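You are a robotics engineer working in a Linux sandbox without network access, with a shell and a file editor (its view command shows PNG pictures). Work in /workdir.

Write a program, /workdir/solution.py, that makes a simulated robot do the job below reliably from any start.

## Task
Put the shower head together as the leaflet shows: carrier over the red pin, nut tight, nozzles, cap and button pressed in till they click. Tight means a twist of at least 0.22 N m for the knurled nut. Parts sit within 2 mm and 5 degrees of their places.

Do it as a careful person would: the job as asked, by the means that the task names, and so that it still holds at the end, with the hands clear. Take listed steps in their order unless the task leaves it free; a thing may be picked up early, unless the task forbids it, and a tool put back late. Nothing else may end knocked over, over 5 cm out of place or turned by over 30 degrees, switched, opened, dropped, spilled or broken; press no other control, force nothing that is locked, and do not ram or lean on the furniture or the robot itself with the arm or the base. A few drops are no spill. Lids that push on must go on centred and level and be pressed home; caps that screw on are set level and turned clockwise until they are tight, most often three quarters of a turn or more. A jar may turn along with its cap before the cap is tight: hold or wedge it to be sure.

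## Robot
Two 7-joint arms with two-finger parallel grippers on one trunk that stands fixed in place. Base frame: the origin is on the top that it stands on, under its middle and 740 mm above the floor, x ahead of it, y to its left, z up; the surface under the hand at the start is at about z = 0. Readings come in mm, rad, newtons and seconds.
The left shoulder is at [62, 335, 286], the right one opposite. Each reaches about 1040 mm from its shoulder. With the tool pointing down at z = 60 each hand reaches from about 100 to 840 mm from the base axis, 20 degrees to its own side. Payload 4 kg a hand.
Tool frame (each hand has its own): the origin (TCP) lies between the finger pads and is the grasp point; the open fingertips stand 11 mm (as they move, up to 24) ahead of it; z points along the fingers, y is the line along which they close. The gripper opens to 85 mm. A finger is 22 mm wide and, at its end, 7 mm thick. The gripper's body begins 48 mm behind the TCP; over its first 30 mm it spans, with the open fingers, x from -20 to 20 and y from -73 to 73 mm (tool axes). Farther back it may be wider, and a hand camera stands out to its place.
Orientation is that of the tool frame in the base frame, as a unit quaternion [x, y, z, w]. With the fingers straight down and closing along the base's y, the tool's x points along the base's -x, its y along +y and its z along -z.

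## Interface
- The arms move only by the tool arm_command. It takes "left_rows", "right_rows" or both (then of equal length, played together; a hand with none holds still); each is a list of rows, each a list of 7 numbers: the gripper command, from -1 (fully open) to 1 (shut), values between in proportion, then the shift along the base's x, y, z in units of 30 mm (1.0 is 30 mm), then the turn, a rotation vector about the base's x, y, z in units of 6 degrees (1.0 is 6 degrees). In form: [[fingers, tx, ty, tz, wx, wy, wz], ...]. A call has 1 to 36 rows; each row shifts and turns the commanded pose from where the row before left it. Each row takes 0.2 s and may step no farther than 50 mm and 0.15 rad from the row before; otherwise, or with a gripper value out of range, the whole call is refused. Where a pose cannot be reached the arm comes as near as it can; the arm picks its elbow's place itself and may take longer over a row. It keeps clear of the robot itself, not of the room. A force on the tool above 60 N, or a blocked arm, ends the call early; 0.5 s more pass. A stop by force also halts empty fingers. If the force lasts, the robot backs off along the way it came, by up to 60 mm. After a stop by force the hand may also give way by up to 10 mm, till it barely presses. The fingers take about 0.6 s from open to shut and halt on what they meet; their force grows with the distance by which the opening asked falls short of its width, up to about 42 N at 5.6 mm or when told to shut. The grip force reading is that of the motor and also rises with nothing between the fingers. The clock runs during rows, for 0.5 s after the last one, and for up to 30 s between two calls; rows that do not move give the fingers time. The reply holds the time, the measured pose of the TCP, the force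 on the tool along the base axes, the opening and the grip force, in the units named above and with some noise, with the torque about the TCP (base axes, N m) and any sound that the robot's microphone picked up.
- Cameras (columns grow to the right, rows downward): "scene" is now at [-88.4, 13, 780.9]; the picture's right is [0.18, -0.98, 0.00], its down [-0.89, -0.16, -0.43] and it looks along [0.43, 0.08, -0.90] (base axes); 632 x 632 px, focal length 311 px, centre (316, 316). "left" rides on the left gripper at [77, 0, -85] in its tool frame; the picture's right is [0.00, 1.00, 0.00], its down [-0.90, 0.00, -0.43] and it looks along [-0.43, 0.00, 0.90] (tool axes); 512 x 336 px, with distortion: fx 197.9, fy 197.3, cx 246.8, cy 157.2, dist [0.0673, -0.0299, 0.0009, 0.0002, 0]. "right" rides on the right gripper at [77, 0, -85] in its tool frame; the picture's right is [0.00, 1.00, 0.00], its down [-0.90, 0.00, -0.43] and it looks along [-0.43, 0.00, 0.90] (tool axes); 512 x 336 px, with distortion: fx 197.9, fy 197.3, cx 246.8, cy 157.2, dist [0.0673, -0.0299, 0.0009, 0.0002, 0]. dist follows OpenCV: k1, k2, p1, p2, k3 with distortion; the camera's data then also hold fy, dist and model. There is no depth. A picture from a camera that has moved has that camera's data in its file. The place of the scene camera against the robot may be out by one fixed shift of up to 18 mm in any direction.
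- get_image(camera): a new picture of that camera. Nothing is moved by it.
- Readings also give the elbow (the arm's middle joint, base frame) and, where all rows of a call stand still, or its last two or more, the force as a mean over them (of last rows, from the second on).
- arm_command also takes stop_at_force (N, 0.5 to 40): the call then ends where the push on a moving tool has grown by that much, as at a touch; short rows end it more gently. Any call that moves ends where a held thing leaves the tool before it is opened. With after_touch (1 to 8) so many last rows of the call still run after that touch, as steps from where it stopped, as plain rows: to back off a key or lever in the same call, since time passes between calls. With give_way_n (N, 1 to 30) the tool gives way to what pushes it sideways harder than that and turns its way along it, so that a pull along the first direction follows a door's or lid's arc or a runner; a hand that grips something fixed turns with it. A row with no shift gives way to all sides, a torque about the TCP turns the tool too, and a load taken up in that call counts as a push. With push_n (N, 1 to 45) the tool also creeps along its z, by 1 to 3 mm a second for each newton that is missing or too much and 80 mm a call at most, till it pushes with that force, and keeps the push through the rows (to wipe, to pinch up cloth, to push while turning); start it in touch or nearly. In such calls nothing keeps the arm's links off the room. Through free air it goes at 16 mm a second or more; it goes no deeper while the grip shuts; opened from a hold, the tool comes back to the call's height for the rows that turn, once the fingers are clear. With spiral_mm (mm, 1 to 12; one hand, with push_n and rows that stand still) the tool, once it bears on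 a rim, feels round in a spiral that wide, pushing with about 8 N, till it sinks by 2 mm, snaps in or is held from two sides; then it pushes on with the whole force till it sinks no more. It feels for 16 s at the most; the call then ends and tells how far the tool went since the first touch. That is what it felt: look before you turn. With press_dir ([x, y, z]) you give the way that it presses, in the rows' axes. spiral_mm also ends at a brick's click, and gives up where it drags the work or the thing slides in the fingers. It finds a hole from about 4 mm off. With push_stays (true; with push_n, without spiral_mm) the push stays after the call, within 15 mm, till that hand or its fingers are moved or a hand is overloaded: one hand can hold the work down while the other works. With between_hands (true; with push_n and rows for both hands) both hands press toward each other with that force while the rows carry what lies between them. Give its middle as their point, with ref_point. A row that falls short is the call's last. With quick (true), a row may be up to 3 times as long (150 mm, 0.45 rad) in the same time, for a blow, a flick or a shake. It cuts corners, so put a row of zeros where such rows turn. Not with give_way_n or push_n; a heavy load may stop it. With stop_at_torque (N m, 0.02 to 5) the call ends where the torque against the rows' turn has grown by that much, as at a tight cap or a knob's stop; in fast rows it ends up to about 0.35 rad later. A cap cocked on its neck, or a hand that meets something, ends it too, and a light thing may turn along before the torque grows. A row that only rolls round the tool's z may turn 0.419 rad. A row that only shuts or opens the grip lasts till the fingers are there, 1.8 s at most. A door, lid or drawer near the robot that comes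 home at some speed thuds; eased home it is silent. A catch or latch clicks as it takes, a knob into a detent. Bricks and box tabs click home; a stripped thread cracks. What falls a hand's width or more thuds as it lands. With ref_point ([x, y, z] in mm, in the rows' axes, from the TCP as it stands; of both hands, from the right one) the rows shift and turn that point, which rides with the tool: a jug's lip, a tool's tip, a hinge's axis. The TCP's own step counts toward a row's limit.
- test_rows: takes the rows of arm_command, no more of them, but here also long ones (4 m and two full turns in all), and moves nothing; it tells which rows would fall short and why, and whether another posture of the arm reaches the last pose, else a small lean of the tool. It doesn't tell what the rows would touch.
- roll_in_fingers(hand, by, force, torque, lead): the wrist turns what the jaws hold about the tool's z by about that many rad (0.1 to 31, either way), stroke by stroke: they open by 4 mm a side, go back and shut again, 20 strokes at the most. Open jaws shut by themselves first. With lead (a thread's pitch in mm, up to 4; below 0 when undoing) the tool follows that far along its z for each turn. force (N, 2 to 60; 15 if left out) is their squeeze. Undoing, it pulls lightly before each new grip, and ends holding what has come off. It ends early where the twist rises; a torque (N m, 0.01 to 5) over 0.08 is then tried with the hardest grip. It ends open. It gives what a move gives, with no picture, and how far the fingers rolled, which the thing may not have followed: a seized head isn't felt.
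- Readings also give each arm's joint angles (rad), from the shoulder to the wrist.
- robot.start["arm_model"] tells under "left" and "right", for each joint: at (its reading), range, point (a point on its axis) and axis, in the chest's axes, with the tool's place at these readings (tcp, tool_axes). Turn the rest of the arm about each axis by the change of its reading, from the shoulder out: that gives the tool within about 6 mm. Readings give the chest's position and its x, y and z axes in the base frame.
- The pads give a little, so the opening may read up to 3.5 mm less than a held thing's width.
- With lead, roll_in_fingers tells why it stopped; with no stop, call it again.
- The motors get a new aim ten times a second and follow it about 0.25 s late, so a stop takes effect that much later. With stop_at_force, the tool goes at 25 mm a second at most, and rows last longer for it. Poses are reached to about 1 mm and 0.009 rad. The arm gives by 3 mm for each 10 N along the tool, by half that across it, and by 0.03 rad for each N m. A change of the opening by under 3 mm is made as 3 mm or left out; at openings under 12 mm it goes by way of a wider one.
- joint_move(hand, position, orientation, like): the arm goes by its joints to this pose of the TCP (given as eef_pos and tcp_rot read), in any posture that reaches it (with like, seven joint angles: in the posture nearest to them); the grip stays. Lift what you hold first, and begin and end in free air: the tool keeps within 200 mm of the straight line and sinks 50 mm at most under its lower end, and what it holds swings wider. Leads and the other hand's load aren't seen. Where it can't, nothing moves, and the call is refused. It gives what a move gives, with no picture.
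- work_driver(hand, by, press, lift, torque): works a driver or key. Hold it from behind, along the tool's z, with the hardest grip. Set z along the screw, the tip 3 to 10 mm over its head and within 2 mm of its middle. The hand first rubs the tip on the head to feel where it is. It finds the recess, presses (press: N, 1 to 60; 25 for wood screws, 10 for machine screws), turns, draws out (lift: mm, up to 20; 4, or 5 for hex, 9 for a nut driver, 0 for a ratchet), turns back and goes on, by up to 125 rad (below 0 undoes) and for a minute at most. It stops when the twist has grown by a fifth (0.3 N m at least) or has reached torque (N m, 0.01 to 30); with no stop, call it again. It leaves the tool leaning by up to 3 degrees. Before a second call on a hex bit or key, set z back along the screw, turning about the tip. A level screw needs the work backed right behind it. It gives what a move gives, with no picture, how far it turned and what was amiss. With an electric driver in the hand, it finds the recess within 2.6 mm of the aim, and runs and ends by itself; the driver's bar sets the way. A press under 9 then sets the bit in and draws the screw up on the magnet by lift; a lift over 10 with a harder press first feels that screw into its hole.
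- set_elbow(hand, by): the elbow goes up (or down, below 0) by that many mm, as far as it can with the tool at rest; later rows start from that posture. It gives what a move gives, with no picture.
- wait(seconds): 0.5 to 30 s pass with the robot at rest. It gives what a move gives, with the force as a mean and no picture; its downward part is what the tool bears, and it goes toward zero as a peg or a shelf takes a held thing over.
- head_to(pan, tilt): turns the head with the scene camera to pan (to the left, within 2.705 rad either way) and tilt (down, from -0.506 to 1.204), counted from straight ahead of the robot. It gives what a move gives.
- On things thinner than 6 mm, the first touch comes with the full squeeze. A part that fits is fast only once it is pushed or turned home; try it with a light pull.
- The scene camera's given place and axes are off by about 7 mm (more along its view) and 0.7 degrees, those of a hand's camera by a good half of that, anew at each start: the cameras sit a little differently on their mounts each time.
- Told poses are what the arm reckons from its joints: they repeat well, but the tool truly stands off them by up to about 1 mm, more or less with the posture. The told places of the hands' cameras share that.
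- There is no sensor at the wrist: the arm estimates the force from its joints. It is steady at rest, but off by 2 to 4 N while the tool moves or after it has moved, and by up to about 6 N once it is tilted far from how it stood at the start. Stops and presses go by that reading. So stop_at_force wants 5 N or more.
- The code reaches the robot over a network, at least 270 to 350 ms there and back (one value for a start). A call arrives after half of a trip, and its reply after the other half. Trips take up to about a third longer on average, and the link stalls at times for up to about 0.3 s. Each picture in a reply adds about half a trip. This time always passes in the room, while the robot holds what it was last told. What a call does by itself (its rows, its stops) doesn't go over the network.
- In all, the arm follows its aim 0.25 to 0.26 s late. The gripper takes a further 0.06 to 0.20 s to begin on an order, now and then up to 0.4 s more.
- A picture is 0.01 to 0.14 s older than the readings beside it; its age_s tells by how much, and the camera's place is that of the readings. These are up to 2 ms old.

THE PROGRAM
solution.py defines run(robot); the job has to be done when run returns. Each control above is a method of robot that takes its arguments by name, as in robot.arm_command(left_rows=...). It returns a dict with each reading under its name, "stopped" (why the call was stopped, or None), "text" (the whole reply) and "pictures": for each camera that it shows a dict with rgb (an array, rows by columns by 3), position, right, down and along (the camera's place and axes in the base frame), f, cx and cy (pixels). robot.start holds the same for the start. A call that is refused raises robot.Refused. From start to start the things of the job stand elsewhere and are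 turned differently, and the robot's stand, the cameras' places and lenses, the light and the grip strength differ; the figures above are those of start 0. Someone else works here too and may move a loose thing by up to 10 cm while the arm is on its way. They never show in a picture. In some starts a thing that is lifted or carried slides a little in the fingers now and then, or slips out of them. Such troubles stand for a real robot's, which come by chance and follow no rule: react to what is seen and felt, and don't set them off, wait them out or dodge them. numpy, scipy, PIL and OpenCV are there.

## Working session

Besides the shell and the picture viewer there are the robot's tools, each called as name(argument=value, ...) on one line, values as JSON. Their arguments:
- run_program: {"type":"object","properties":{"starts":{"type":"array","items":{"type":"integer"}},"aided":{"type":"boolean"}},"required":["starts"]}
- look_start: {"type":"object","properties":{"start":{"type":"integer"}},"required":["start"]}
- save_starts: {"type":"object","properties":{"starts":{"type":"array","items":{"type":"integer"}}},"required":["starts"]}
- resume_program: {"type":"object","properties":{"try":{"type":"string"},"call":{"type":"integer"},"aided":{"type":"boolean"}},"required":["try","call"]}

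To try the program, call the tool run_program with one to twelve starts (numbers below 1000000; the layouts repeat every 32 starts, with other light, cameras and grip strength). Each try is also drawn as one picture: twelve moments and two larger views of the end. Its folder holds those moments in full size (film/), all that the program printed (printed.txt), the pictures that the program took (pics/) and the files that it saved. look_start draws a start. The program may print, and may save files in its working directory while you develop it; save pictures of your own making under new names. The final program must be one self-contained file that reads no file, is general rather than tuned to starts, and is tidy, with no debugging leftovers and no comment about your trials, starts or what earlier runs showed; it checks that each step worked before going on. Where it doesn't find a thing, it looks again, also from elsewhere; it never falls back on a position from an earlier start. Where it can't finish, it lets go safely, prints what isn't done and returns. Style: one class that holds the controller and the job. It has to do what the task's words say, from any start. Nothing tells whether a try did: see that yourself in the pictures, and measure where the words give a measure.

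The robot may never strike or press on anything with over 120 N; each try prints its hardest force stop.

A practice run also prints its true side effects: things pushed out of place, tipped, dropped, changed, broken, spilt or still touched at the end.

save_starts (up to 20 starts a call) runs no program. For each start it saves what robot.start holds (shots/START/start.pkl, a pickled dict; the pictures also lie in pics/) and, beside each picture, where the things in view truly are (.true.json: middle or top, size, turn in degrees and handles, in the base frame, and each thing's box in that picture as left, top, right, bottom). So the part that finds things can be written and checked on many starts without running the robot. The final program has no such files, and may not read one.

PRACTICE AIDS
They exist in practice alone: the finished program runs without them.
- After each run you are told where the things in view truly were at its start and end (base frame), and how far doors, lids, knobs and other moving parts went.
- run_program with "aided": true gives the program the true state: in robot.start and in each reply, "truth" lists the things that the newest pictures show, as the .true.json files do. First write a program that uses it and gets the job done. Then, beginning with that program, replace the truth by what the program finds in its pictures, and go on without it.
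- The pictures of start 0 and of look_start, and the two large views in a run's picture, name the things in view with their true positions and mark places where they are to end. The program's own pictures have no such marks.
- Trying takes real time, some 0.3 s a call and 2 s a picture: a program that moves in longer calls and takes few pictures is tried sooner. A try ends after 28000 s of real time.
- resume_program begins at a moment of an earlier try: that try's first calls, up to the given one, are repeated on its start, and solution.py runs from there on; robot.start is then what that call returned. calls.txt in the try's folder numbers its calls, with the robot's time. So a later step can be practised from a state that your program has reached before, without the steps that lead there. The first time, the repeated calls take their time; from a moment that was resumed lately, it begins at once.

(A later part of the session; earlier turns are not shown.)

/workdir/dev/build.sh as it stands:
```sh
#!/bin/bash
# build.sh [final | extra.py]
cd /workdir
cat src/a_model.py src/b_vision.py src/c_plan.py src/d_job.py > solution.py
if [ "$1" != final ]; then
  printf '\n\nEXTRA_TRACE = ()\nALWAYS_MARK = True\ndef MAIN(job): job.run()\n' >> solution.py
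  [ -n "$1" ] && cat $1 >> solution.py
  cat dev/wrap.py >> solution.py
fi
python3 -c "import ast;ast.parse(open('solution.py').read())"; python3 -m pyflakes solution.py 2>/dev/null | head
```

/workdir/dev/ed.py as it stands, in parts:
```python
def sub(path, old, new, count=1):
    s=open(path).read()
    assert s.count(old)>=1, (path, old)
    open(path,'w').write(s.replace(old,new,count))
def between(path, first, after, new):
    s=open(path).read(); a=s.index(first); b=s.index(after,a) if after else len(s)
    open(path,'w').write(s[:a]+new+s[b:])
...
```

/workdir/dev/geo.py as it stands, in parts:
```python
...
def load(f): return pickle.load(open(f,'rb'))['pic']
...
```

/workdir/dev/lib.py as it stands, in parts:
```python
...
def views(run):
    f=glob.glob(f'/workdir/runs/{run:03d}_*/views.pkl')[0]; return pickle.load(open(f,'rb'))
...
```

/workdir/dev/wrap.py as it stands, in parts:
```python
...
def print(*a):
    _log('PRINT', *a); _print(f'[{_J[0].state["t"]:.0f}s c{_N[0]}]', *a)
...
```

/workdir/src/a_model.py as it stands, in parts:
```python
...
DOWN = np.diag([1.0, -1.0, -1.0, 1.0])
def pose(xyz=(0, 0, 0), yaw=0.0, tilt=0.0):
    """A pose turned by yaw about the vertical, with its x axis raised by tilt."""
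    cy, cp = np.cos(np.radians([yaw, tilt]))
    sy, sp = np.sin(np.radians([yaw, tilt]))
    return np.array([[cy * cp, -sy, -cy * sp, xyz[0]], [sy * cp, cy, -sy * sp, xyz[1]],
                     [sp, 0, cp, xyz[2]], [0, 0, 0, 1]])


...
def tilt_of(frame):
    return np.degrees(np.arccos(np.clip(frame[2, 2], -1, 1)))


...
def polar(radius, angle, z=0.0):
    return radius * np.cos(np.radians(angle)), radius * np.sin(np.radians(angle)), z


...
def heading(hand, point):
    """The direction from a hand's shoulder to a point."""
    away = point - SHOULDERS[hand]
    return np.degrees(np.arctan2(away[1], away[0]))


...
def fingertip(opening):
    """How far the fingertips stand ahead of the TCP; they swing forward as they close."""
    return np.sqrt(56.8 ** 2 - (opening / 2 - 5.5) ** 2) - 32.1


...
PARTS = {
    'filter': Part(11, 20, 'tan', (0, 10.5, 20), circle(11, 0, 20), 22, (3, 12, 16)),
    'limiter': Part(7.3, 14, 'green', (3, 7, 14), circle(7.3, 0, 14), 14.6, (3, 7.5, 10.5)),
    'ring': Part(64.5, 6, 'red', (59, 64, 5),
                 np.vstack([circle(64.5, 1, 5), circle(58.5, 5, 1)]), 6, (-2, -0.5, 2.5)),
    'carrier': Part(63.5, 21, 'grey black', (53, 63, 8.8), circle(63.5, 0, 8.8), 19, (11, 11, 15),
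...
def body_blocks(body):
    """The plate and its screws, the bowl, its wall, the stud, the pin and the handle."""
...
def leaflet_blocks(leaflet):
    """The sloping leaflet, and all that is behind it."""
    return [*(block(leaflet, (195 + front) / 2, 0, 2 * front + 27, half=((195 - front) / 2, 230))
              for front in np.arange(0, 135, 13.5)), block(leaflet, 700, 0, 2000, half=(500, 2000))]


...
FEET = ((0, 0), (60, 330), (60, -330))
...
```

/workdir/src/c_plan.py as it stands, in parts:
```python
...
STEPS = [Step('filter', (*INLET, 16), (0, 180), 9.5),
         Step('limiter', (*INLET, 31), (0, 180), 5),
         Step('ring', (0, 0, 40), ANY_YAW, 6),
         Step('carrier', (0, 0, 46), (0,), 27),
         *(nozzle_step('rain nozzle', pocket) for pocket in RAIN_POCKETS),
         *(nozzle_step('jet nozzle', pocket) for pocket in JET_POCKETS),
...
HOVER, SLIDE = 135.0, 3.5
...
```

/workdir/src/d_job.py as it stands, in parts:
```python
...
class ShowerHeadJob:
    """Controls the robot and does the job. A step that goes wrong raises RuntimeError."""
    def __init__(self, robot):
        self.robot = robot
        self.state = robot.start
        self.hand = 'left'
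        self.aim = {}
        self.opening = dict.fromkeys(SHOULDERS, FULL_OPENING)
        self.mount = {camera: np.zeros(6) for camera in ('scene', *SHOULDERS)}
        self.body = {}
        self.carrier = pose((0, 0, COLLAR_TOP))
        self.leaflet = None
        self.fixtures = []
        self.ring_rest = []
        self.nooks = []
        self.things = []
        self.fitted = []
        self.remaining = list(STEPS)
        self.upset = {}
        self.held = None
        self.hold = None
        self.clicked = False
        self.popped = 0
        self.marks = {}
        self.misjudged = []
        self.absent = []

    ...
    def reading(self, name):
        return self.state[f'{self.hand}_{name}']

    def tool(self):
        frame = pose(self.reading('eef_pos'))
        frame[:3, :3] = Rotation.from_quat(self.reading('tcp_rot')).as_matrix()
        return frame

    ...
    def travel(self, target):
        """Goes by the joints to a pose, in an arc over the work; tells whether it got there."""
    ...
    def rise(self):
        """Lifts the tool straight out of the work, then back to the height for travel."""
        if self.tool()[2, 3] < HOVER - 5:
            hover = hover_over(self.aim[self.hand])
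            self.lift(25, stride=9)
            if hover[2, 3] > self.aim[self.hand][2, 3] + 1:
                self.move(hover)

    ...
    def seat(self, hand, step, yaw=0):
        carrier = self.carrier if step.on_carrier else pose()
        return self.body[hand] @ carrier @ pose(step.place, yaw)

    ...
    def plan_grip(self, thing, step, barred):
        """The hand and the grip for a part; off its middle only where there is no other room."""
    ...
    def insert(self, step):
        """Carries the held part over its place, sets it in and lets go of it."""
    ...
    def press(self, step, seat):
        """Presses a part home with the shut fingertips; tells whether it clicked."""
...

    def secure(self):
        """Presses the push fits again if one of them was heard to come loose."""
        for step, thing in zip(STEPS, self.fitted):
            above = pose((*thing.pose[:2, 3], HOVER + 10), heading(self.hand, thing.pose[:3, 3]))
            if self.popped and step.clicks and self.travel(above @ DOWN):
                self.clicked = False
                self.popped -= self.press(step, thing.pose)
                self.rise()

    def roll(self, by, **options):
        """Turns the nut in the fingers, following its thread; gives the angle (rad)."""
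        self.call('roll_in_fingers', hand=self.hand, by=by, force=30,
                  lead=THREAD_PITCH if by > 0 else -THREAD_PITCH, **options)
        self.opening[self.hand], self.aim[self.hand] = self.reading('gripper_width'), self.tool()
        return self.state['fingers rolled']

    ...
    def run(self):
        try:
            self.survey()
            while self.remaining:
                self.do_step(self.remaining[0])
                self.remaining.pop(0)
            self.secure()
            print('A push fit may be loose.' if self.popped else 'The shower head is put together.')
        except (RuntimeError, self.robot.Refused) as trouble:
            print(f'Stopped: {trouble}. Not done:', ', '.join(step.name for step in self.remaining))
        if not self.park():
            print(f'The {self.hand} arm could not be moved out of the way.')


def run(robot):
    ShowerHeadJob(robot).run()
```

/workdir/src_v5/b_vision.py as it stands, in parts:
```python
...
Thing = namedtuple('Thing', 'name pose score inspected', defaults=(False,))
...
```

```bash
cd /workdir && python3 - <<'EOF'
exec(open('dev/ed.py').read())
between(D, "    def secure(self):", "    def roll(self, by", '''    def secure(self):
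        """Presses the push fits again if one was heard to come loose; notes those not felt."""
        for step, thing in zip(STEPS, self.fitted):
            if self.popped and step.clicks:
                spot, self.clicked = thing.pose[:3, 3], False
                if self.travel(pose((*spot[:2], HOVER + 10), heading(self.hand, spot)) @ DOWN):
                    self.popped -= self.press(step, thing.pose)
                felt_at = self.tool()[2, 3] - fingertip(0) - PARTS[step.name].height
                if not self.clicked and abs(felt_at - spot[2]) > 2.5:
                    self.doubtful.add(step.name)
                self.rise()
        self.popped = 0

''')
sub(D, "        self.popped = 0\n        self.marks", "        self.popped = 0\n        self.doubtful = set()\n        self.marks")
sub(D, "            print('A push fit may be loose.' if self.popped else 'The shower head is put together.')\n",
"""            print(f'Not sure to be home: {", ".join(self.doubtful)}' if self.doubtful
                  else 'The shower head is put together.')
""")
EOF
cat > dev/x_pop.py <<'EOF'
def MAIN(job):
    do = job.do_step; press = job.press
    def stepping(step):
        if len(job.remaining) == 8: job.popped = 1
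        do(step)
        if len(job.remaining) == 1: job.popped = 1
    def pressing(step, seat):
        r = press(step, seat)
        print('press', step.name, r, round(job.tool()[2, 3] - fingertip(0) - PARTS[step.name].height - seat[2, 3], 2), job.reading('contact_force'))
        return r
    job.do_step = stepping; job.press = pressing
    job.run()
EOF
cat > dev/t_plan.py <<'EOF'
import sys, time; sys.path.insert(0, '/workdir')
src = ''.join(open('/workdir/src/' + n).read() for n in ('a_model.py', 'b_vision.py', 'c_plan.py', 'd_job.py'))
exec(src)
class R: start = {}
def setup(bx, by, yaw):
    j = ShowerHeadJob(R); body = pose((bx, by, 0), yaw); j.body = {'left': body, 'right': body}
    j.leaflet = body @ pose((265, 0, 0)); j.fixtures = body_blocks(body) + leaflet_blocks(j.leaflet)
    j.tool = lambda: pose((300, 0, 135)) @ DOWN
    return j
j = setup(265, 100, 0)
j.things = [Thing('nut', pose((132, -217, 0)), 1)]
for name in ('filter', 'rain nozzle', 'cap'):
  step = [s for s in STEPS if s.name == name][0]
  for foot in FEET:
    print(name, foot)
    for r in (58, 64, 70, 76, 84, 95, 110):
        row = []
        for a in range(-120, 121, 30):
            t = Thing(name, pose(np.add((*foot, 0), polar(r, a))), 1)
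            try:
                h, g = j.plan_grip(t, step, []); row.append(f'{h[0]}{tilt_of(g.tool @ DOWN):2.0f}')
            except RuntimeError: row.append(' - ')
        print('  ', r, *row)
  break
t0 = time.time(); h, g = j.plan_grip(Thing('filter', pose((123, -291, 0)), 1), STEPS[0], []); print(h, g.tool.round(2), time.time() - t0)
EOF
time python3 dev/t_plan.py
```

```text
filter (0, 0)
   58  -   -   -   -   -   -   -   -   - 
   64  -   -  l22 l22 l22 r22 r22  -   - 
   70  -   -  l22 l22 l22 r22 r22  -   - 
   76  -  l22 l22 l22 l22 r22 r22 r22  - 
   84  -  l22 l22 l22 l22 r22 r22 r22  - 
   95  -  l30 l15 l15 l15 l15 r15 r30  - 
   110 l54 l15 l 8 l 8 l 8 l 8 r 8 r15 r54
filter (60, 330)
   58  -   -  r54 r54  -   -   -   -   - 
   64  -  r68 r61 r61 r22  -   -   -   - 
   70  -  r22 r22 r22 r22  -   -   -   - 
   76 r68 r22 r22 r22 r22 r30  -   -   - 
   84 r61 r22 r22 r22 r22 r30  -   -   - 
   95 r30 r15 r15 r15 r15 r30 r68  -   - 
   110 r30 r 8 r 8 r 8 r 8 l30 l30 l30 l30
filter (60, -330)
   58  -   -   -   -   -  l68 l54  -   - 
   64  -   -   -   -  l22 l61 l61 l68  - 
   70  -   -   -   -  l22 l22 l22 l22  - 
   76  -   -   -  l30 l22 l22 l22 l22 l61
   84  -   -   -  l30 l22 l22 l22 l22 l61
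   95  -   -  l68 l30 l15 l15 l15 l15 l30
   110 r30 r30 r30 l30 l 8 l 8 l 8 l 8 l30
left [[ 8.0000e-01  5.0000e-01 -3.2000e-01  1.2661e+02]
 [ 4.6000e-01 -8.7000e-01 -1.9000e-01 -2.8892e+02]
 [-3.7000e-01  0.0000e+00 -9.3000e-01  2.9770e+01]
 [ 0.0000e+00  0.0000e+00  0.0000e+00  1.0000e+00]] 0.8353252410888672
real	9m24.080s
user	9m20.119s
sys	0m0.070s
```

```bash
cd /workdir && dev/build.sh && sed -n 28,60p runs/047_start26/calls.txt
```

```text
28 91.0 s joint_move
29 91.4 s get_image
30 96.2 s joint_move
31 96.6 s get_image
32 100.4 s arm_command
33 105.2 s joint_move
34 105.5 s get_image
35 107.3 s arm_command
36 109.0 s arm_command
37 110.6 s arm_command
38 112.0 s arm_command
39 113.5 s arm_command
40 115.2 s arm_command
41 116.8 s arm_command
42 120.7 s joint_move
43 121.0 s get_image
44 126.6 s joint_move
45 126.9 s get_image
46 129.3 s joint_move
47 129.8 s get_image
48 132.6 s joint_move
49 132.9 s get_image
50 138.2 s joint_move
51 139.6 s arm_command
52 139.9 s get_image
53 141.7 s arm_command
54 142.7 s arm_command
55 157.6 s joint_move
56 157.9 s get_image
57 163.5 s joint_move
58 163.8 s get_image
59 166.2 s joint_move
60 166.5 s get_image
```

resume_program(try="047_start26", call=44)

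```text
start 26: the program ran to its end; ended at 1014 s after 437 calls; force stops 0; side effects: none; picture: runs/052_start26/film.png
truly, at the start (base frame, mm): water filter middle [178.0, -298.0, 10.0], turned -111.0 degrees; flow limiter middle [293.0, -322.0, 7.0], turned -175.0 degrees; sealing ring middle [398.0, 289.0, 15.0], turned -91.0 degrees; nozzle carrier middle [217.0, 270.0, 11.0], turned -51.0 degrees; spray face middle [431.0, 459.0, 14.0], turned -171.0 degrees; rain nozzle middle [276.0, -27.0, 9.0], turned -38.0 degrees; jet nozzle middle [314.0, -112.0, 9.0], turned -44.0 degrees; jet nozzle middle [382.0, -12.0, 9.0], turned 144.0 degrees; rain nozzle middle [380.0, -138.0, 9.0], turned -92.0 degrees; jet nozzle middle [153.0, -31.0, 9.0], turned 4.0 degrees; knurled nut middle [132.0, -217.0, 6.0], turned 32.0 degrees; trim cap middle [377.0, -93.0, 7.0], turned -179.0 degrees; mode button middle [244.0, -183.0, 8.0], turned 116.0 degrees; leaflet middle [575.0, -4.0, 133.0], turned -90.0 degrees; ring rest middle [398.0, 289.0, 6.0], turned -91.0 degrees
truly, at the end (base frame, mm): spray face middle [265.0, 100.0, 54.0], turned 150.0 degrees; rain nozzle middle [300.0, 121.0, 58.0], turned 22.0 degrees; jet nozzle middle [300.0, 81.0, 58.0], turned -104.0 degrees; rain nozzle middle [231.0, 120.0, 58.0], turned 19.0 degrees; jet nozzle middle [265.0, 140.0, 58.0], turned 145.0 degrees; rain nozzle middle [266.0, 60.0, 58.0], turned -151.0 degrees; jet nozzle middle [231.0, 80.0, 58.0], turned 49.0 degrees; knurled nut middle [265.0, 100.0, 74.0], turned 161.0 degrees; trim cap middle [265.0, 100.0, 81.0], turned -165.0 degrees; mode button middle [383.0, 100.0, 40.0], turned 132.0 degrees
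[220s c33] filter: the filter is not where it was seen
[1011s c436] The shower head is put together.
sim 1014s calls 437 pics 90 cpu 63s
```

```bash
cd /workdir && sed -n 45,130p runs/052_start26/log.txt | cut -c1-230
```

```text
  c33 look left #13
    seen nut(133,-216) known 14
PRINT filter: the filter is not where it was seen
recover
pick filter
park
  c34 226s l joint  [499.7 330.5 600.8  -0.3  40. ] F [1 1 2] w 35.6 q [ 0.  -0.1  0.   1.2 -0.   1.3  0. ]  
  c35 look scene #14
    seen carr(216,270) ring(398,290) spra(430,460) nut(131,-219) jet (152,-33) butt(245,-185) rain(277,-29) limi(293,-324) jet (314,-113) cap(377,-93) rain(381,-139) jet (383,-12) known 13
look_at 
  c36 228s l arm_c  [500.  330.2 600.3  -0.3  39.9] F [1 1 2] w 84.8   
  c37 232s l joint  [ 329.8 -124.8  305.1  -59.3    0.1] F [-1  0 -2] w 84.8 q [ 1.   0.5 -0.   1.1  0.   1.5 -0. ]  
  c38 look left #15
    seen rain(84,12) nut(134,-217) jet (153,-31) butt(244,-183) rain(276,-26) jet (314,-111) cap(378,-94) rain(382,-137) jet (383,-11) known 13
look_at 
  c39 235s l joint  [ 139.2 -120.   305.1  -79.9    0.1] F [ 0 -2  0] w 84.8 q [ 1.4  0.4 -0.   1.4  0.   1.4 -0. ]  
  c40 look left #16
    seen rain(86,10) nut(133,-217) jet (154,-31) butt(245,-184) rain(278,-27) jet (314,-112) rain(381,-138) cap(380,-94) jet (383,-12) known 13
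look_at 
  c41 238s l joint  [322.1 119.3 305.5 -39.    0.2] F [ 0  0 -2] w 84.8 q [ 0.7  0.1  0.   1.8 -0.   1.3  0. ]  
  c42 look left #17
    seen ring(399,288) carr(221,270) spra(433,458) rain(83,8) nut(134,-216) jet (153,-32) butt(244,-184) rain(275,-29) jet (383,-12) known 13
look_at 
  c43 242s l joint  [134.9 128.9 304.8 -69.6   0.2] F [ 0 -1  0] w 84.8 q [ 1.2 -0.2 -0.   2.1 -0.   1.3  0. ]  
  c44 look left #18
    seen ring(399,288) carr(217,268) rain(86,8) known 13
look_at 
  c45 246s l joint  [316.7 347.7 305.3   3.9   0.4] F [-2  0  0] w 84.8 q [-0.  -0.1  0.1  2.   0.   1.3  0. ]  
  c46 look left #19
    seen spra(433,459) ring(399,289) carr(219,271) rain(276,-29) jet (383,-13) known 13
look_at 
park
  c47 250s l joint  [499.9 329.6 599.8   0.4  39.9] F [2 0 2] w 84.8 q [ 0.  -0.1  0.   1.2  0.   1.3 -0. ]  
  c48 255s r joint  [222.6 251.  287.7 127.4  19.9] F [2 1 2] w 85.2 q [ 1.1  0.6  0.   1.1 -0.3  1.2  1.2]  
  c49 look right #20
    seen ring(399,290) carr(219,272) spra(433,462) known 13
look_at 
  c50 260s r joint  [ 314.3 -348.   304.8   -4.1    0.1] F [2 2 0] w 85.2 q [-0.1 -0.1  0.   2.   0.   1.3  0. ]  
  c51 look right #21
    seen nut(134,-216) jet (153,-31) butt(244,-182) rain(276,-25) limi(294,-322) jet (314,-111) cap(378,-92) rain(381,-137) jet (382,-12) known 13
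look_at 
park
  c52 263s r joint  [ 500.2 -330.2  600.5    0.3   39.8] F [3 2 0] w 85.2 q [-0.  -0.1 -0.   1.2 -0.   1.3  0. ]  
  c53 268s l joint  [ 221.1 -250.2  287.5 -127.7   20. ] F [ 0 -1 -3] w 84.8 q [ 1.1  0.6  0.   1.2 -0.3  1.2  1.2]  
  c54 look left #22
    seen nut(133,-216) butt(246,-182) rain(279,-26) limi(294,-323) jet (316,-111) cap(381,-92) rain(383,-137) jet (385,-11) known 13
look_at 
  c55 274s l joint  [322.9 531.5 304.9  37.3   0.1] F [ 0 -1 -2] w 84.8 q [-0.6  0.1  0.   1.8  0.   1.3  0. ]  
  c56 look left #23
    seen carr(219,271) ring(397,291) spra(431,461) known 13
look_at 
  c57 277s l joint  [135.3 522.4 304.6  68.7   0.2] F [ 1 -1 -1] w 84.8 q [-1.1 -0.2  0.   2.1  0.   1.3 -0. ]  
  c58 look left #24
    seen carr(218,272) ring(398,290) spra(432,460) known 13
inspect filter
look_at 
  c59 284s l joint  [214.3 156.9 134.4 -48.    0.3] F [ 0  0 -2] w 84.8 q [ 0.8  0.1 -0.1  2.4  0.   0.6 -0. ]  
  c60 look left #25
  c61 287s l joint  [313.2 182.9 134.4 -47.9   0.2] F [ 0 -1 -1] w 84.8 q [ 0.5  0.2 -0.   2.2  0.   0.7  0.3]  
  c62 look left #26
  c63 289s l joint  [291.8  69.5 134.7 -48.    0.3] F [ 0 -1 -1] w 84.8 q [ 0.8  0.3 -0.   2.1  0.   0.7 -0. ]  
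  c64 look left #27
  c65 292s l joint  [178.5  62.6 134.7 -48.    0.1] F [ 0 -1 -1] w 84.8 q [ 1.1  0.2 -0.   2.2  0.   0.7 -0.3]  
  c66 look left #28
    lie #0 [0.09, 0.07, 0.07] [257 113  36] tilt 0 
look_at 
  c67 298s l joint  [341.6 142.4 135.  -33.8   0.2] F [ 0 -1 -2] w 84.8 q [ 0.6  0.3  0.   2.1 -0.   0.7  0. ]  
  c68 look left #29
  c69 301s l joint  [430.8 191.4 135.2 -33.8   0.3] F [ 1 -1  0] w 84.8 q [ 0.3  0.4 -0.   1.9  0.   0.8  0.2]  
  c70 look left #30
  c71 303s l joint  [438.8  77.4 135.  -33.8   0.1] F [ 0 -1 -1] w 84.8 q [ 0.6  0.5 -0.   1.7  0.   0.9 -0. ]  
  c72 look left #31
  c73 305s l joint  [330.7  40.8 135.4 -33.9   0.1] F [ 1 -1 -1] w 84.8 q [ 0.8  0.4 -0.   1.9  0.   0.8 -0.2]  
  c74 look left #32
    lie #1 [0.19, 0.06, 0.07] [459 229  55] tilt 68 
look_at 
  c75 312s l joint  [ 365.7 -100.3  134.7  -54.5    0.4] F [ 0 -1  0] w 84.8 q [ 0.9  0.7 -0.   1.5  0.   1.  -0. ]  
  c76 look left #33
  c77 314s l joint  [466.1 -85.9 134.4 -54.4   0.1] F [ 0 -1 -2] w 84.8 q [ 0.8  0.8 -0.   1.2  0.   1.1  0.1]  
  c78 look left #34
  c79 316s l joint  [ 433.8 -195.4  134.4  -54.4    0.2] F [-1  0 -2] w 84.8 q [ 0.9  0.9 -0.   0.9  0.   1.3 -0. ]  
  c80 look left #35
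  c81 319s l joint  [ 319.8 -190.8  135.2  -54.4    0.4] F [ 1 -2 -1] w 84.8 q [ 1.1  0.8  0.   1.2 -0.   1.1 -0.2]  
  c82 look left #36
    lie #2 [0.09, 0.07, 0.0] [ 259 -181   10] tilt 0 
look_at 
```

```bash
cd /workdir && sed -n 130,300p runs/052_start26/log.txt | grep -v "look left\|look right\|^look_at\|joint  \[.*13[45]\.[0-9] " | cut -c1-230 | head -90; grep -n "seen" runs/052_start26/log.txt | head -8 | cut -c1-260
```

```text
    lie #3 [0.04, 0.2, 0.16] [267 105  56] tilt 0 
    lie #4 [0.9, 0.95, 0.86] [ 124 -291   10] tilt 0 
inspect filter
    lie #5 [0.85, 0.94, 0.86] [ 124 -291   10] tilt 0 
  c104 364s l arm_c  [ 183.5 -268.6   87.3 -158.8   40.1] F [-1  0 -3] w 84.8    err [-0.9 -0.5  0.7]
  c106 366s l arm_c  [ 184.3 -267.8  111.6 -158.8   39.9] F [-1 -1 -4] w 84.8    err [-0.1  0.3 -0. ]
  c107 367s l arm_c  [ 201.9 -261.1  134.8 -158.8   39.9] F [-2  0 -4] w 84.8    err [-0.8 -0.  -0.2]
    lie #6 [0.86, 0.93, 0.85] [ 124 -291   10] tilt 0 
  c108 372s l arm_c  [ 202.8 -260.9  134.7 -158.8   40. ] F [-2 -1 -4] w 35.2   
    seen nut(132,-216) known 14
    fit [ 0.33 -0.01  0.    0.    0.    0.  ] q1.00
  c111 385s l arm_c  [ 155.7 -272.6  135.    29.8   21.9] F [ 0  0 -3] w 35.2    err [-0.1  0.2  0. ]
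  c112 387s l arm_c  [ 127.7 -288.7   51.2   29.7   21.9] F [ 0  0 -4] w 35.2    err [-0.   0.3 -0.6]
  c113 389s l arm_c {'stop_at_force': 14} [ 127.4 -288.7   29.5   29.8   21.9] F [ 0  0 -2] w 35.2    err [-0.3  0.3 -0.3]
  c114 390s l arm_c  [ 127.4 -288.7   29.9   29.8   21.9] F [ 0  0 -2] w 21.6   
  c115 392s l arm_c  [ 127.9 -289.2   55.1   29.7   21.9] F [-1 -1 -2] w 21.6    err [ 0.2 -0.2  0.3]
  c116 393s l arm_c  [ 156.2 -272.9  134.7   29.8   21.9] F [-2  0 -4] w 21.6    err [ 0.4 -0.1 -0.3]
put_down
  c117 look scene #49
  c119 399s l arm_c  [ 208.4 -108.9   54.6   18.3   22.1] F [ 0 -1 -3] w 21.6    err [-0.5 -0.3 -0.3]
  c120 400s l arm_c  [ 209.  -108.8   37.1   18.4   22.1] F [ 0 -1 -3] w 21.6    err [ 0.1 -0.2 -0.8]
  c121 402s l arm_c {'stop_at_force': 10} [ 209.7 -109.1   30.1   18.3   22.1] F [-1 -1 -2] w 21.6    err [ 0.8 -0.5  0.5]
  c122 403s l arm_c  [ 209.6 -108.8   30.    18.3   22.1] F [-1  0 -3] w 34.8   
  c123 404s l arm_c  [ 208.6 -109.    54.9   18.3   22.1] F [ 0 -1 -3] w 34.8    err [-0.3 -0.4  0.3]
  c124 406s l arm_c  [240.5 -98.2 135.2  18.3  22.1] F [ 0  0 -3] w 34.8    err [0.7 0.2 0.2]
pick filter
inspect filter
  c125 408s l arm_c  [240.3 -98.4 134.9  18.3  22.1] F [ 0  0 -3] w 85.2   
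    lie #7 [1.04, 1.04, 0.84] [ 205 -111   10] tilt 0 
  c135 431s l arm_c  [ 258.7  -75.2   86.  -146.7   39.8] F [-1  1 -4] w 85.2    err [-0.3  0.2 -0.6]
  c137 433s l arm_c  [ 258.5  -75.2  112.1 -146.6   39.8] F [ 0  1 -4] w 85.2    err [-0.5  0.2  0.5]
  c138 434s l arm_c  [ 276.1  -64.5  135.  -146.7   39.8] F [-1  1 -4] w 85.2    err [0.7 0.1 0. ]
    lie #8 [1.0, 1.02, 0.83] [ 205 -111   10] tilt 0 
  c139 438s l arm_c  [ 275.6  -64.7  134.7 -146.5   39.9] F [-1  1 -4] w 35.6   
    seen jet (153,-30) filt(205,-110) rain(277,-27) jet (315,-112) cap(381,-93) jet (383,-12) known 14
    fit [ 0.25 -0.06  0.    0.    0.    0.  ] q1.00
  c142 448s l arm_c  [ 205.3 -110.4  135.4  -74.9    0.4] F [ 0 -1 -1] w 35.6    err [0.2 0.1 0.4]
  c143 449s l arm_c  [ 205.  -109.9   58.   -74.9    0.4] F [0 1 0] w 35.6    err [-0.1  0.6 -0.4]
    fit [-0.1   0.05  0.    0.    0.    0.  ] q0.96
    mark filter 0.228 
  c145 452s l arm_c {'stop_at_force': 14} [ 204.9 -110.3   36.1  -74.9    0.2] F [ 0  0 -1] w 35.6    err [-0.2  0.2 -0.3]
  c146 453s l arm_c  [ 204.9 -110.4   36.5  -74.9    0.2] F [ 0  0 -1] w 21.6   
  c147 455s l arm_c  [ 204.8 -110.4   61.7  -74.9    0.2] F [ 0 -1  0] w 21.6    err [-0.3  0.1  0.3]
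  c148 456s l arm_c  [ 204.9 -110.5  135.8  -74.7    0.3] F [ 1  0 -2] w 21.6    err [-0.2 -0.   0.8]
insert filter
  c150 461s l arm_c  [298.6 100.   70.5  -0.3   0.3] F [-1 -1 -1] w 21.6    err [-0.5  0.1 -0.5]
  c151 462s l arm_c  [298.7  99.9  64.8  -0.3   0.3] F [-1  0  0] w 21.6    err [-0.4 -0.  -0.2]
  c152 463s l arm_c {'stop_at_force': 11} [299.2  99.6  52.4  -0.3   0.2] F [ 1 -1  2] w 21.6    err [ 0.1 -0.3  0.4]
    height_over -0.10
  c153 464s l arm_c  [298.8  99.9  52.1  -0.3   0.2] F [ 0 -1  1] w 28.3   
  c154 466s l arm_c  [298.8 100.2  76.8  -0.3   0.2] F [-1  0 -2] w 28.3    err [-0.3  0.3 -0.2]
  c155 467s l arm_c  [299.1  99.7 135.1  -0.3   0.1] F [ 1 -2 -1] w 28.3    err [ 0.  -0.2  0.1]
check_seat filter
    fit [0.25 0.64 0.   0.   0.   0.  ] q0.76
do_step limiter
pick limiter
  c157 469s l arm_c  [299.2  99.6 134.8  -0.3   0.2] F [ 1 -2  0] w 28.3   
    seen butt(245,-183) limi(293,-322) known 13
    fit [ 0.07 -0.13  0.    0.    0.    0.  ] q0.70
  c160 476s l arm_c  [ 293.1 -321.5  135.     0.1    0.4] F [ 0 -1 -1] w 28.3    err [-0.   0.7  0. ]
  c161 477s l arm_c  [ 293.  -322.2   54.     0.2    0.3] F [ 1 -1 -1] w 28.3    err [-0.1  0.  -0.2]
  c162 479s l arm_c {'stop_at_force': 14} [ 293.1 -321.9   31.8    0.2    0.3] F [ 0  0 -1] w 28.3    err [-0.   0.3 -0.4]
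  c163 480s l arm_c  [ 292.8 -322.    32.4    0.2    0.3] F [0 0 0] w 14.4   
  c164 482s l arm_c  [ 293.  -322.3   57.9    0.2    0.3] F [ 0 -1 -1] w 14.4    err [-0.1 -0.1  0.7]
  c165 483s l arm_c  [ 293.  -322.   134.1    0.2    0.3] F [ 0  0 -3] w 14.4    err [-0.1  0.2 -0.9]
insert limiter
  c167 490s l arm_c  [298.6  99.9  77.6   0.1   0.2] F [-1  0  0] w 14.4    err [-0.3 -0.   0.2]
  c168 490s l arm_c  [298.9  99.9  71.5   0.2   0.2] F [-1  1  0] w 14.4    err [ 0.  -0.   0.1]
  c169 492s l arm_c {'stop_at_force': 11} [298.9  99.7  63.3   0.1   0.2] F [-1  0  1] w 14.4    err [ 0.  -0.2  0.4]
    height_over -0.10
  c170 493s l arm_c  [298.9  99.8  63.2  -0.5   0.2] F [ 0 -1 -1] w 20.8   
  c171 494s l arm_c  [298.7 100.   88.4  -0.5   0.1] F [0 0 0] w 20.8    err [-0.2  0.1  0.5]
  c172 496s l arm_c  [298.5 100.1 135.1  -0.5   0. ] F [ 0 -1  0] w 20.8    err [-0.4  0.2  0.1]
check_seat limiter
    fit [0.3  0.07 0.   0.   0.   0.  ] q0.80
do_step ring
pick ring
  c174 498s l arm_c  [298.6 100.  134.8  -0.5   0.2] F [ 0 -1  0] w 17.9   
    seen carr(218,270) ring(398,290) spra(432,458) known 12
    fit [-0.19 -0.92  0.    0.    0.    0.  ] q0.92
    seen spra(433,461) ring(399,289) carr(219,271) known 12
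    fit [-0.09  0.41  0.    0.    0.    0.  ] q0.80
  c179 510s l arm_c  [337.3 288.3 134.9 -90.1   0.2] F [ 0 -1 -1] w 17.9    err [ 0.1 -0.9 -0.1]
  c180 512s l arm_c  [336.9 289.3  58.  -90.2   0.2] F [ 0 -2 -2] w 17.9    err [-0.3  0.1 -0.1]
  c181 514s l arm_c {'stop_at_force': 14} [336.9 289.2  36.3 -90.2   0.2] F [ 0 -1 -1] w 17.9    err [-0.3 -0.   0.2]
  c182 515s l arm_c  [336.9 289.2  36.2 -90.2   0.2] F [ 0 -1 -1] w 6.8   
  c183 517s l arm_c  [337.  288.9  61.3 -90.2   0.2] F [ 0 -1 -1] w 6.8    err [-0.2 -0.3  0.2]
  c184 518s l arm_c  [336.4 289.8 135.4 -90.2   0.2] F [ 0 -2  0] w 6.4    err [-0.8  0.6  0.4]
insert ring
measure_hold
38:    seen carr(216,270) ring(398,290) spra(430,460) filt(124,-295) nut(132,-218) jet (152,-33) butt(245,-185) rain(277,-29) limi(293,-324) jet (314,-113) cap(377,-93) rain(381,-139) jet (383,-12) known 13
39:    seen carr(219,268) jet (152,-32) butt(245,-185) rain(278,-28) cap(380,-96) rain(382,-139) jet (383,-12) known 13
40:    seen carr(218,268) ring(398,288) rain(84,8) jet (153,-32) known 14
46:    seen nut(133,-216) known 14
47:PRINT filter: the filter is not where it was seen
53:    seen carr(216,270) ring(398,290) spra(430,460) nut(131,-219) jet (152,-33) butt(245,-185) rain(277,-29) limi(293,-324) jet (314,-113) cap(377,-93) rain(381,-139) jet (383,-12) known 13
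58:    seen rain(84,12) nut(134,-217) jet (153,-31) butt(244,-183) rain(276,-26) jet (314,-111) cap(378,-94) rain(382,-137) jet (383,-11) known 13
62:    seen rain(86,10) nut(133,-217) jet (154,-31) butt(245,-184) rain(278,-27) jet (314,-112) rain(381,-138) cap(380,-94) jet (383,-12) known 13
```

```bash
cd /workdir && sed -n 41,46p runs/052_start26/log.txt | cut -c1-200; python3 - <<'EOF'
import pickle, cv2, numpy as np
V = pickle.load(open('/workdir/runs/052_start26/views.pkl','rb'))
ims = [cv2.imdecode(V[i]['png'], 1)[:, :, ::-1] for i in (13, 22)]
cv2.imwrite('/workdir/dev/v13.png', cv2.resize(np.hstack(ims), None, fx=1.5, fy=1.5))
EOF
cat src/b_vision.py | sed -n 1,260p
```

```text
do_step filter
pick filter
  c31 216s l arm_c  [262.   60.6 124.9  82.    0.1] F [ 0  0 -2] w 35.6   
  c32 220s l joint  [ 155.5 -276.8  135.5   29.9   22.1] F [ 0  1 -3] w 35.6 q [ 1.2  0.8 -0.   1.3 -0.4  1.  -1.5]  
  c33 look left #13
    seen nut(133,-216) known 14
# ---------------------------------------------------------------------------------- vision

View = namedtuple('View', 'camera lens rgb labels')
# What is known round a part that has fallen: obstacles, its middle when fitted, other parts of
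# its kind, and guesses that have proved wrong.
Setting = namedtuple('Setting', 'blocks seat twins misjudged')
Thing = namedtuple('Thing', 'name pose score inspected', defaults=(False,))


def project(view, points):
    """Pixel positions of points in the base frame; those behind the camera land far outside."""
    local = (points - view.camera[:3, 3]) @ view.camera[:3, :3]
    depth = np.maximum(local[..., 2], 1e-3)
    x, y = local[..., 0] / depth, local[..., 1] / depth
    fx, fy, cx, cy, k1, k2, p1, p2, k3 = view.lens
    r2 = np.minimum(x * x + y * y, 3.0)
    gain = 1 + r2 * (k1 + r2 * (k2 + r2 * k3)) + 2 * (p1 * y + p2 * x).clip(-0.01, 0.01)
    return np.stack([cx + fx * (x * gain + p2 * r2), cy + fy * (y * gain + p1 * r2)], -1)


def make_view(picture, mount):
    """A picture with its camera's mount corrected and each pixel's nearest colour."""
    camera = pose(picture['position'])
    camera[:3, :3] = np.transpose([picture['right'], picture['down'], picture['along']])
    lens = (picture['f'], picture.get('fy', picture['f']), picture['cx'], picture['cy'],
            *picture.get('dist', [0.0] * 5))
    rgb = np.asarray(picture['rgb'], np.float32)
    logs = np.log(cv2.GaussianBlur(cv2.resize(rgb, None, fx=2, fy=2), (0, 0), 0.9) + 8)
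    shades = np.dstack([logs[..., 1] - logs[..., 0], logs[..., 1] - logs[..., 2], logs.mean(2)])
    tint = shades[..., :2]
    greenish = shades[(tint.min(2) > 0) & (tint.sum(2) > 0.24) & (logs[..., 1] > 4)]
    if len(greenish):
        shades -= np.median(greenish[::7], axis=0)
    gaps = [np.square(shades - np.float32(colour)) @ np.float32([1, 1, 0.03])
            for colour in COLOURS.values()]
    return View(camera @ nudge(mount), lens, rgb / 255, np.argmin(gaps, axis=0).astype(np.uint8))


def hide(view, corners):
    """Marks what lies within some corners as unseen."""
    pixels = (2 * project(view, corners) + 0.5).clip(-9999, 9999)
    hull = cv2.convexHull(pixels.round().astype(np.int32))
    cv2.fillConvexPoly(view.labels, hull, HIDDEN)
    cv2.polylines(view.labels, [hull], True, HIDDEN, 9)


def hide_fingers(view, tool, opening):
    sections = finger_sections(opening)
    for side, pair in product((-1, 1), zip(sections, sections[1:])):
        corners = [lattice((-half, half), (side * inner, side * outer), z)
                   for z, half, inner, outer in pair]
        hide(view, transform(tool, np.vstack(corners)))


def labels_at(view, points):
    column, row = np.moveaxis((2 * project(view, points) + 1).clip(-1, 9999).astype(int), -1, 0)
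    rows, columns = view.labels.shape
    inside = (row > 5) & (row < rows - 6) & (column > 5) & (column < columns - 6)
    return np.where(inside, view.labels[row * inside, column * inside], HIDDEN)


def shows(labels, colours, unseen=0.0):
    """1 where a label is one of the colours, 0 where it is another, unseen where it is hidden."""
    return np.float32([name in colours.split() for name in COLOURS] + [unseen])[labels]


def colour_share(view, name, frame, colours):
    """How much of what the camera sees of a part's top shows one of the colours."""
    inner, outer, z = PARTS[name].band
    labels = labels_at(view, transform(frame, loop((inner + 2 * outer) / 3, z)))
    return shows(labels, colours).sum() / max(np.sum(labels != HIDDEN), 1)


def rgb_at(view, pixels):
    pixels = pixels.astype(np.float32)
    return cv2.remap(view.rgb, pixels[..., 0], pixels[..., 1], cv2.INTER_LINEAR,
                     borderMode=cv2.BORDER_REPLICATE)


def ground_map(view, centre, reach, z, cell):
    """The labels on a level square, and the points they belong to."""
    steps = np.arange(-reach, reach + cell, cell)
    points = lattice(centre[0] + steps, centre[1] + steps, z).reshape(len(steps), len(steps), 3)
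    return labels_at(view, points), points


def band_mean(image, inner, outer, cell):
    """For each cell, the image's mean between two radii round it."""
    steps = np.arange(-int(outer / cell) - 1, int(outer / cell) + 2) * cell
    radius = np.hypot(*np.meshgrid(steps, steps))
    kernel = (np.minimum(radius - inner, outer - radius) / cell + 0.5).clip(0, 1)
    return cv2.filter2D(image, -1, np.float32(kernel / kernel.sum()))


def detect_discs(view, centre, reach, cell=2.0):
    """The ring, the carrier and the spray face, each as a band of its colour."""
    things = []
    for name, base in [('ring', REST_HEIGHT), *product(DISCS, [0])]:
        part = PARTS[name]
        inner, outer, z = part.band
        labels, points = ground_map(view, centre, reach + 80, base + z, cell)
        score = band_mean(shows(labels, part.colour, 0.3), inner, outer, cell) * (
            band_mean(shows(labels, TABLE, 0.5), outer + 8, outer + 16, cell) / 0.7).clip(0, 1) ** 2
        place = points.reshape(-1, 3)[score.argmax()]
        if score.max() > 0.4 and norm(place[:2] - centre[:2]) < reach:
            things.append(Thing(name, pose((*place[:2], base)), float(score.max())))
    things.sort(key=lambda thing: thing.score)
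    return list({thing.name: thing for thing in things}.values())


def name_blob(labels, width, pixel):
    """Which small part a blob is, by its colours and its width; blur narrows a dark one."""
    for name, least in (('limiter', 0.25), ('jet nozzle', 0.25), ('button', 0.2), ('filter', 0.5)):
        if shows(labels, PARTS[name].colour).mean() > least and width < 34:
            return name
    if shows(labels, 'white').mean() > 0.35 and width < 29:
        return 'rain nozzle'
    dark = shows(labels, 'black grey').mean() > 0.8
    return 'nut' if dark and width + 2.5 * pixel > 32 else 'cap'


def detect_small_parts(view, centre, reach, cell=1.5):
    """The small parts, each as an island in the table's colour."""
    labels, points = ground_map(view, centre, reach + 40, 9, cell)
    count, islands, boxes, _ = cv2.connectedComponentsWithStats(np.uint8(1 - shows(labels, TABLE)))
    things = []
    for index in range(1, count):
        if boxes[index, 2:4].max() * cell > 70 or boxes[index, 4] * cell ** 2 < 110:
            continue
        area, colours = points[islands == index], labels[islands == index]
        sight = area.mean(0) - view.camera[:3, 3]
        frame = pose(yaw=np.degrees(np.arctan2(sight[1], sight[0])))
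        local = area @ frame[:3, :3]
        place = transform(frame, (local.min(0) + local.max(0)) / 2) * (1, 1, 0)
        pixel = norm(sight) / view.lens[0]
        width = np.ptp(local[:, 1]) + cell - pixel
        fill = len(area) * cell ** 2 / np.prod(np.ptp(local[:, :2], axis=0) + cell)
        if norm(place[:2] - centre[:2]) < reach and 8 < width < 48 and HIDDEN not in colours:
            things.append(Thing(name_blob(colours, width, pixel), pose(place), float(fill)))
    return things


def detect_parts(view, centre, reach, names):
    """The parts within reach of centre. One that is not among the names is the mirroring cap."""
    discs = detect_discs(view, centre, reach)
    return discs + [thing if thing.name in names else thing._replace(name='cap')
                    for thing in detect_small_parts(view, centre, reach)
                    if all(distance(thing.pose, disc.pose) > 66 for disc in discs)]


def match_pattern(view, pattern, guess, reach, turn):
    """The pose near the guess at which the pattern's colours fit best, and the share that fits."""
    total = sum(weight for _, _, weight in pattern)
    for count in (9, 5, 5):
        shifts = lattice(*(np.linspace(-r, r, 2 * count + 1) for r in reach), 0)
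        trials = []
        for yaw in np.linspace(-turn, turn, max(7, int(turn / 3) + 1)):
            scores = sum(weight * shows(labels_at(view, transform(
                guess, shifts[:, None] + transform(pose(yaw=yaw), points))), colours, 0.4).mean(1)
                for points, colours, weight in pattern)
            trials.append((scores.max() / total, yaw, shifts[scores.argmax()]))
        score, yaw, shift = max(trials, key=lambda trial: trial[0])
        guess, reach, turn = guess @ pose(shift, yaw), np.divide(reach, count - 2), min(turn / 2, 6)
    return guess, score


def detect_body(view, centre, reach):
    """The body's pose within reach of centre, and the share of its pattern that fits."""
    labels, points = ground_map(view, centre, reach + 150, 15, 4.0)
    score = (band_mean(shows(labels, 'blue'), 75, 105, 4.0)
             * band_mean(shows(labels, METAL), 0, 55, 4.0)
             * band_mean(shows(labels, TABLE, 0.5), 120, 150, 4.0))
    guess = pose((*points.reshape(-1, 3)[score.argmax(), :2], 0))
    return match_pattern(view, body_pattern(), guess, (40, 40), 180)


def turn_to_pin(views, body):
    """Of the four turns that fit the body's square plate, the one with the red pin in its place."""
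    spots = lattice(PIN[0] + np.arange(-10, 11, 2), np.arange(-10, 11, 2), 53)

    def red(frame):
        return sum(shows(labels_at(view, transform(frame, spots)), 'red').sum() for view in views)

    return max((body @ pose(yaw=yaw) for yaw in range(0, 360, 90)), key=red)


def outline_points(view, outline, frame, hubs=()):
    """An outline's points and normals in its own frame, and which of them the camera sees."""
    eye = transform(inv(frame), view.camera[:3, 3])
    near = ((eye[:2] - outline[:, :2]) * outline[:, 2:4]).sum(1) > 0
    points = np.column_stack([outline[:, :2], np.where(near, outline[:, 4], outline[:, 5])])
    seen = labels_at(view, transform(frame, points)) != HIDDEN
    for radius, z in hubs:
        crossing = points + (eye - points) * ((z - points[:, 2:]) / (eye[2] - points[:, 2:]))
        seen &= (points[:, 2] >= z) | (norm(crossing[:, :2], axis=1) > radius)
    return points, np.column_stack([outline[:, 2:4], np.zeros(len(outline))]), seen


def find_edges(view, outline, frame, hubs, reach):
    """For the outline's visible points, the picture's edges within reach pixels across it."""
    points, normals, seen = outline_points(view, outline, frame, hubs)
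    pixels = project(view, transform(frame, points))
    along = project(view, transform(frame, points + 0.1 * np.cross((0, 0, 1), normals))) - pixels
    along /= norm(along, axis=1, keepdims=True) + 1e-9
    across = along[:, ::-1] * (-1, 1)
    offsets = np.arange(-reach - 1, reach + 1.01, 0.25)
    line = pixels[:, None] + offsets[:, None] * across[:, None]
    profile = sum(rgb_at(view, line + step * along[:, None]) for step in (-1, 0, 1)) / 3
    slope = 4 * gaussian_filter1d(profile, 2.0, axis=1, order=1)
    sign = outline[:, 6:]
    strength = np.where(sign == 0, norm(slope, axis=2) / np.sqrt(3), sign * slope.mean(2))
    before, middle, after = strength[:, 3:-5], strength[:, 4:-4], strength[:, 5:-3]
    peaks = middle * ((middle >= before) & (middle > after))
    best = np.arange(len(points)), np.argmax(peaks * np.exp(-(offsets[4:-4] / reach) ** 2), 1)
    curve = np.minimum(before[best] - 2 * middle[best] + after[best], -1e-9)
    offset = offsets[4:-4][best[1]] + 0.125 * ((before[best] - after[best]) / curve).clip(-1, 1)
    good = seen & (peaks[best] > 0.012)
    return points[good], (pixels + offset[:, None] * across)[good], across[good], seen.sum()


def fit_edges(scene, outline, hubs, spread, reaches):
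    """The numbers for which scene(numbers), a list of (view, pose), puts the outline on edges.

    spread is how far each number may be from 0. Also gives the share of the outline that fits.
    """
    def misses(numbers, edges):
        return np.concatenate([((project(view, transform(frame, points)) - pixels) * across).sum(1)
                               for (view, frame), (points, pixels, across, _)
                               in zip(scene(numbers * spread), edges)])

    scaled = np.zeros(len(spread))
    for reach in reaches:
        edges = [find_edges(view, outline, frame, hubs, reach)
                 for view, frame in scene(scaled * spread)]
        scaled = least_squares(lambda x: np.append(misses(x, edges), 0.2 * x), scaled,
                               loss='cauchy', f_scale=reach / 5).x
    visible = max(sum(edge[3] for edge in edges), len(outline) / 4)
    return scaled * spread, np.sum(np.abs(misses(scaled, edges)) < 0.8) / visible


def fit_pose(view, outline, frame, spread, hubs=(), reaches=(4, 2.5, 1.5)):
    """Refines a pose along and about its own axes, each by about its spread."""
    change, quality = fit_edges(lambda numbers: [(view, frame @ nudge(numbers))],
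                                outline, hubs, np.array(spread, float), reaches)
    return frame @ nudge(change), quality


def contrast(view, outline, frame, hubs):
    """The mean difference in colour across an outline."""
    points, normals, seen = outline_points(view, outline, frame, hubs)
    sides = transform(frame, [points + normals, points - normals])
    outer, inner = rgb_at(view, project(view, sides))
    return np.sum(norm(outer - inner, axis=1) * seen) / max(seen.sum(), 1)


def locate(view, name, guess):
    """The exact pose of a part lying flat near the guess, and the share of outline that fits."""
    part = PARTS[name]
    frame, quality = fit_pose(view, part.rim, guess, (5, 5, 0, 0, 0, 0))
    if len(part.holes):
```

View /workdir/dev/v13.png

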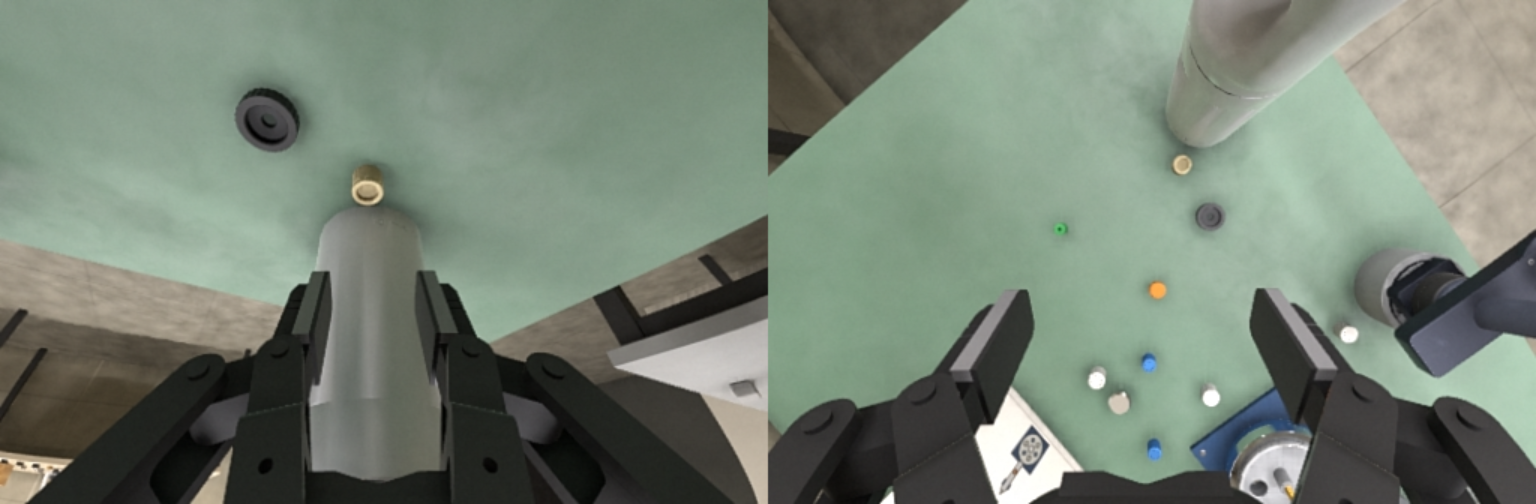

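```bash
cd /workdir && dev/build.sh dev/x_pop.py
```

```text
(no output)
```

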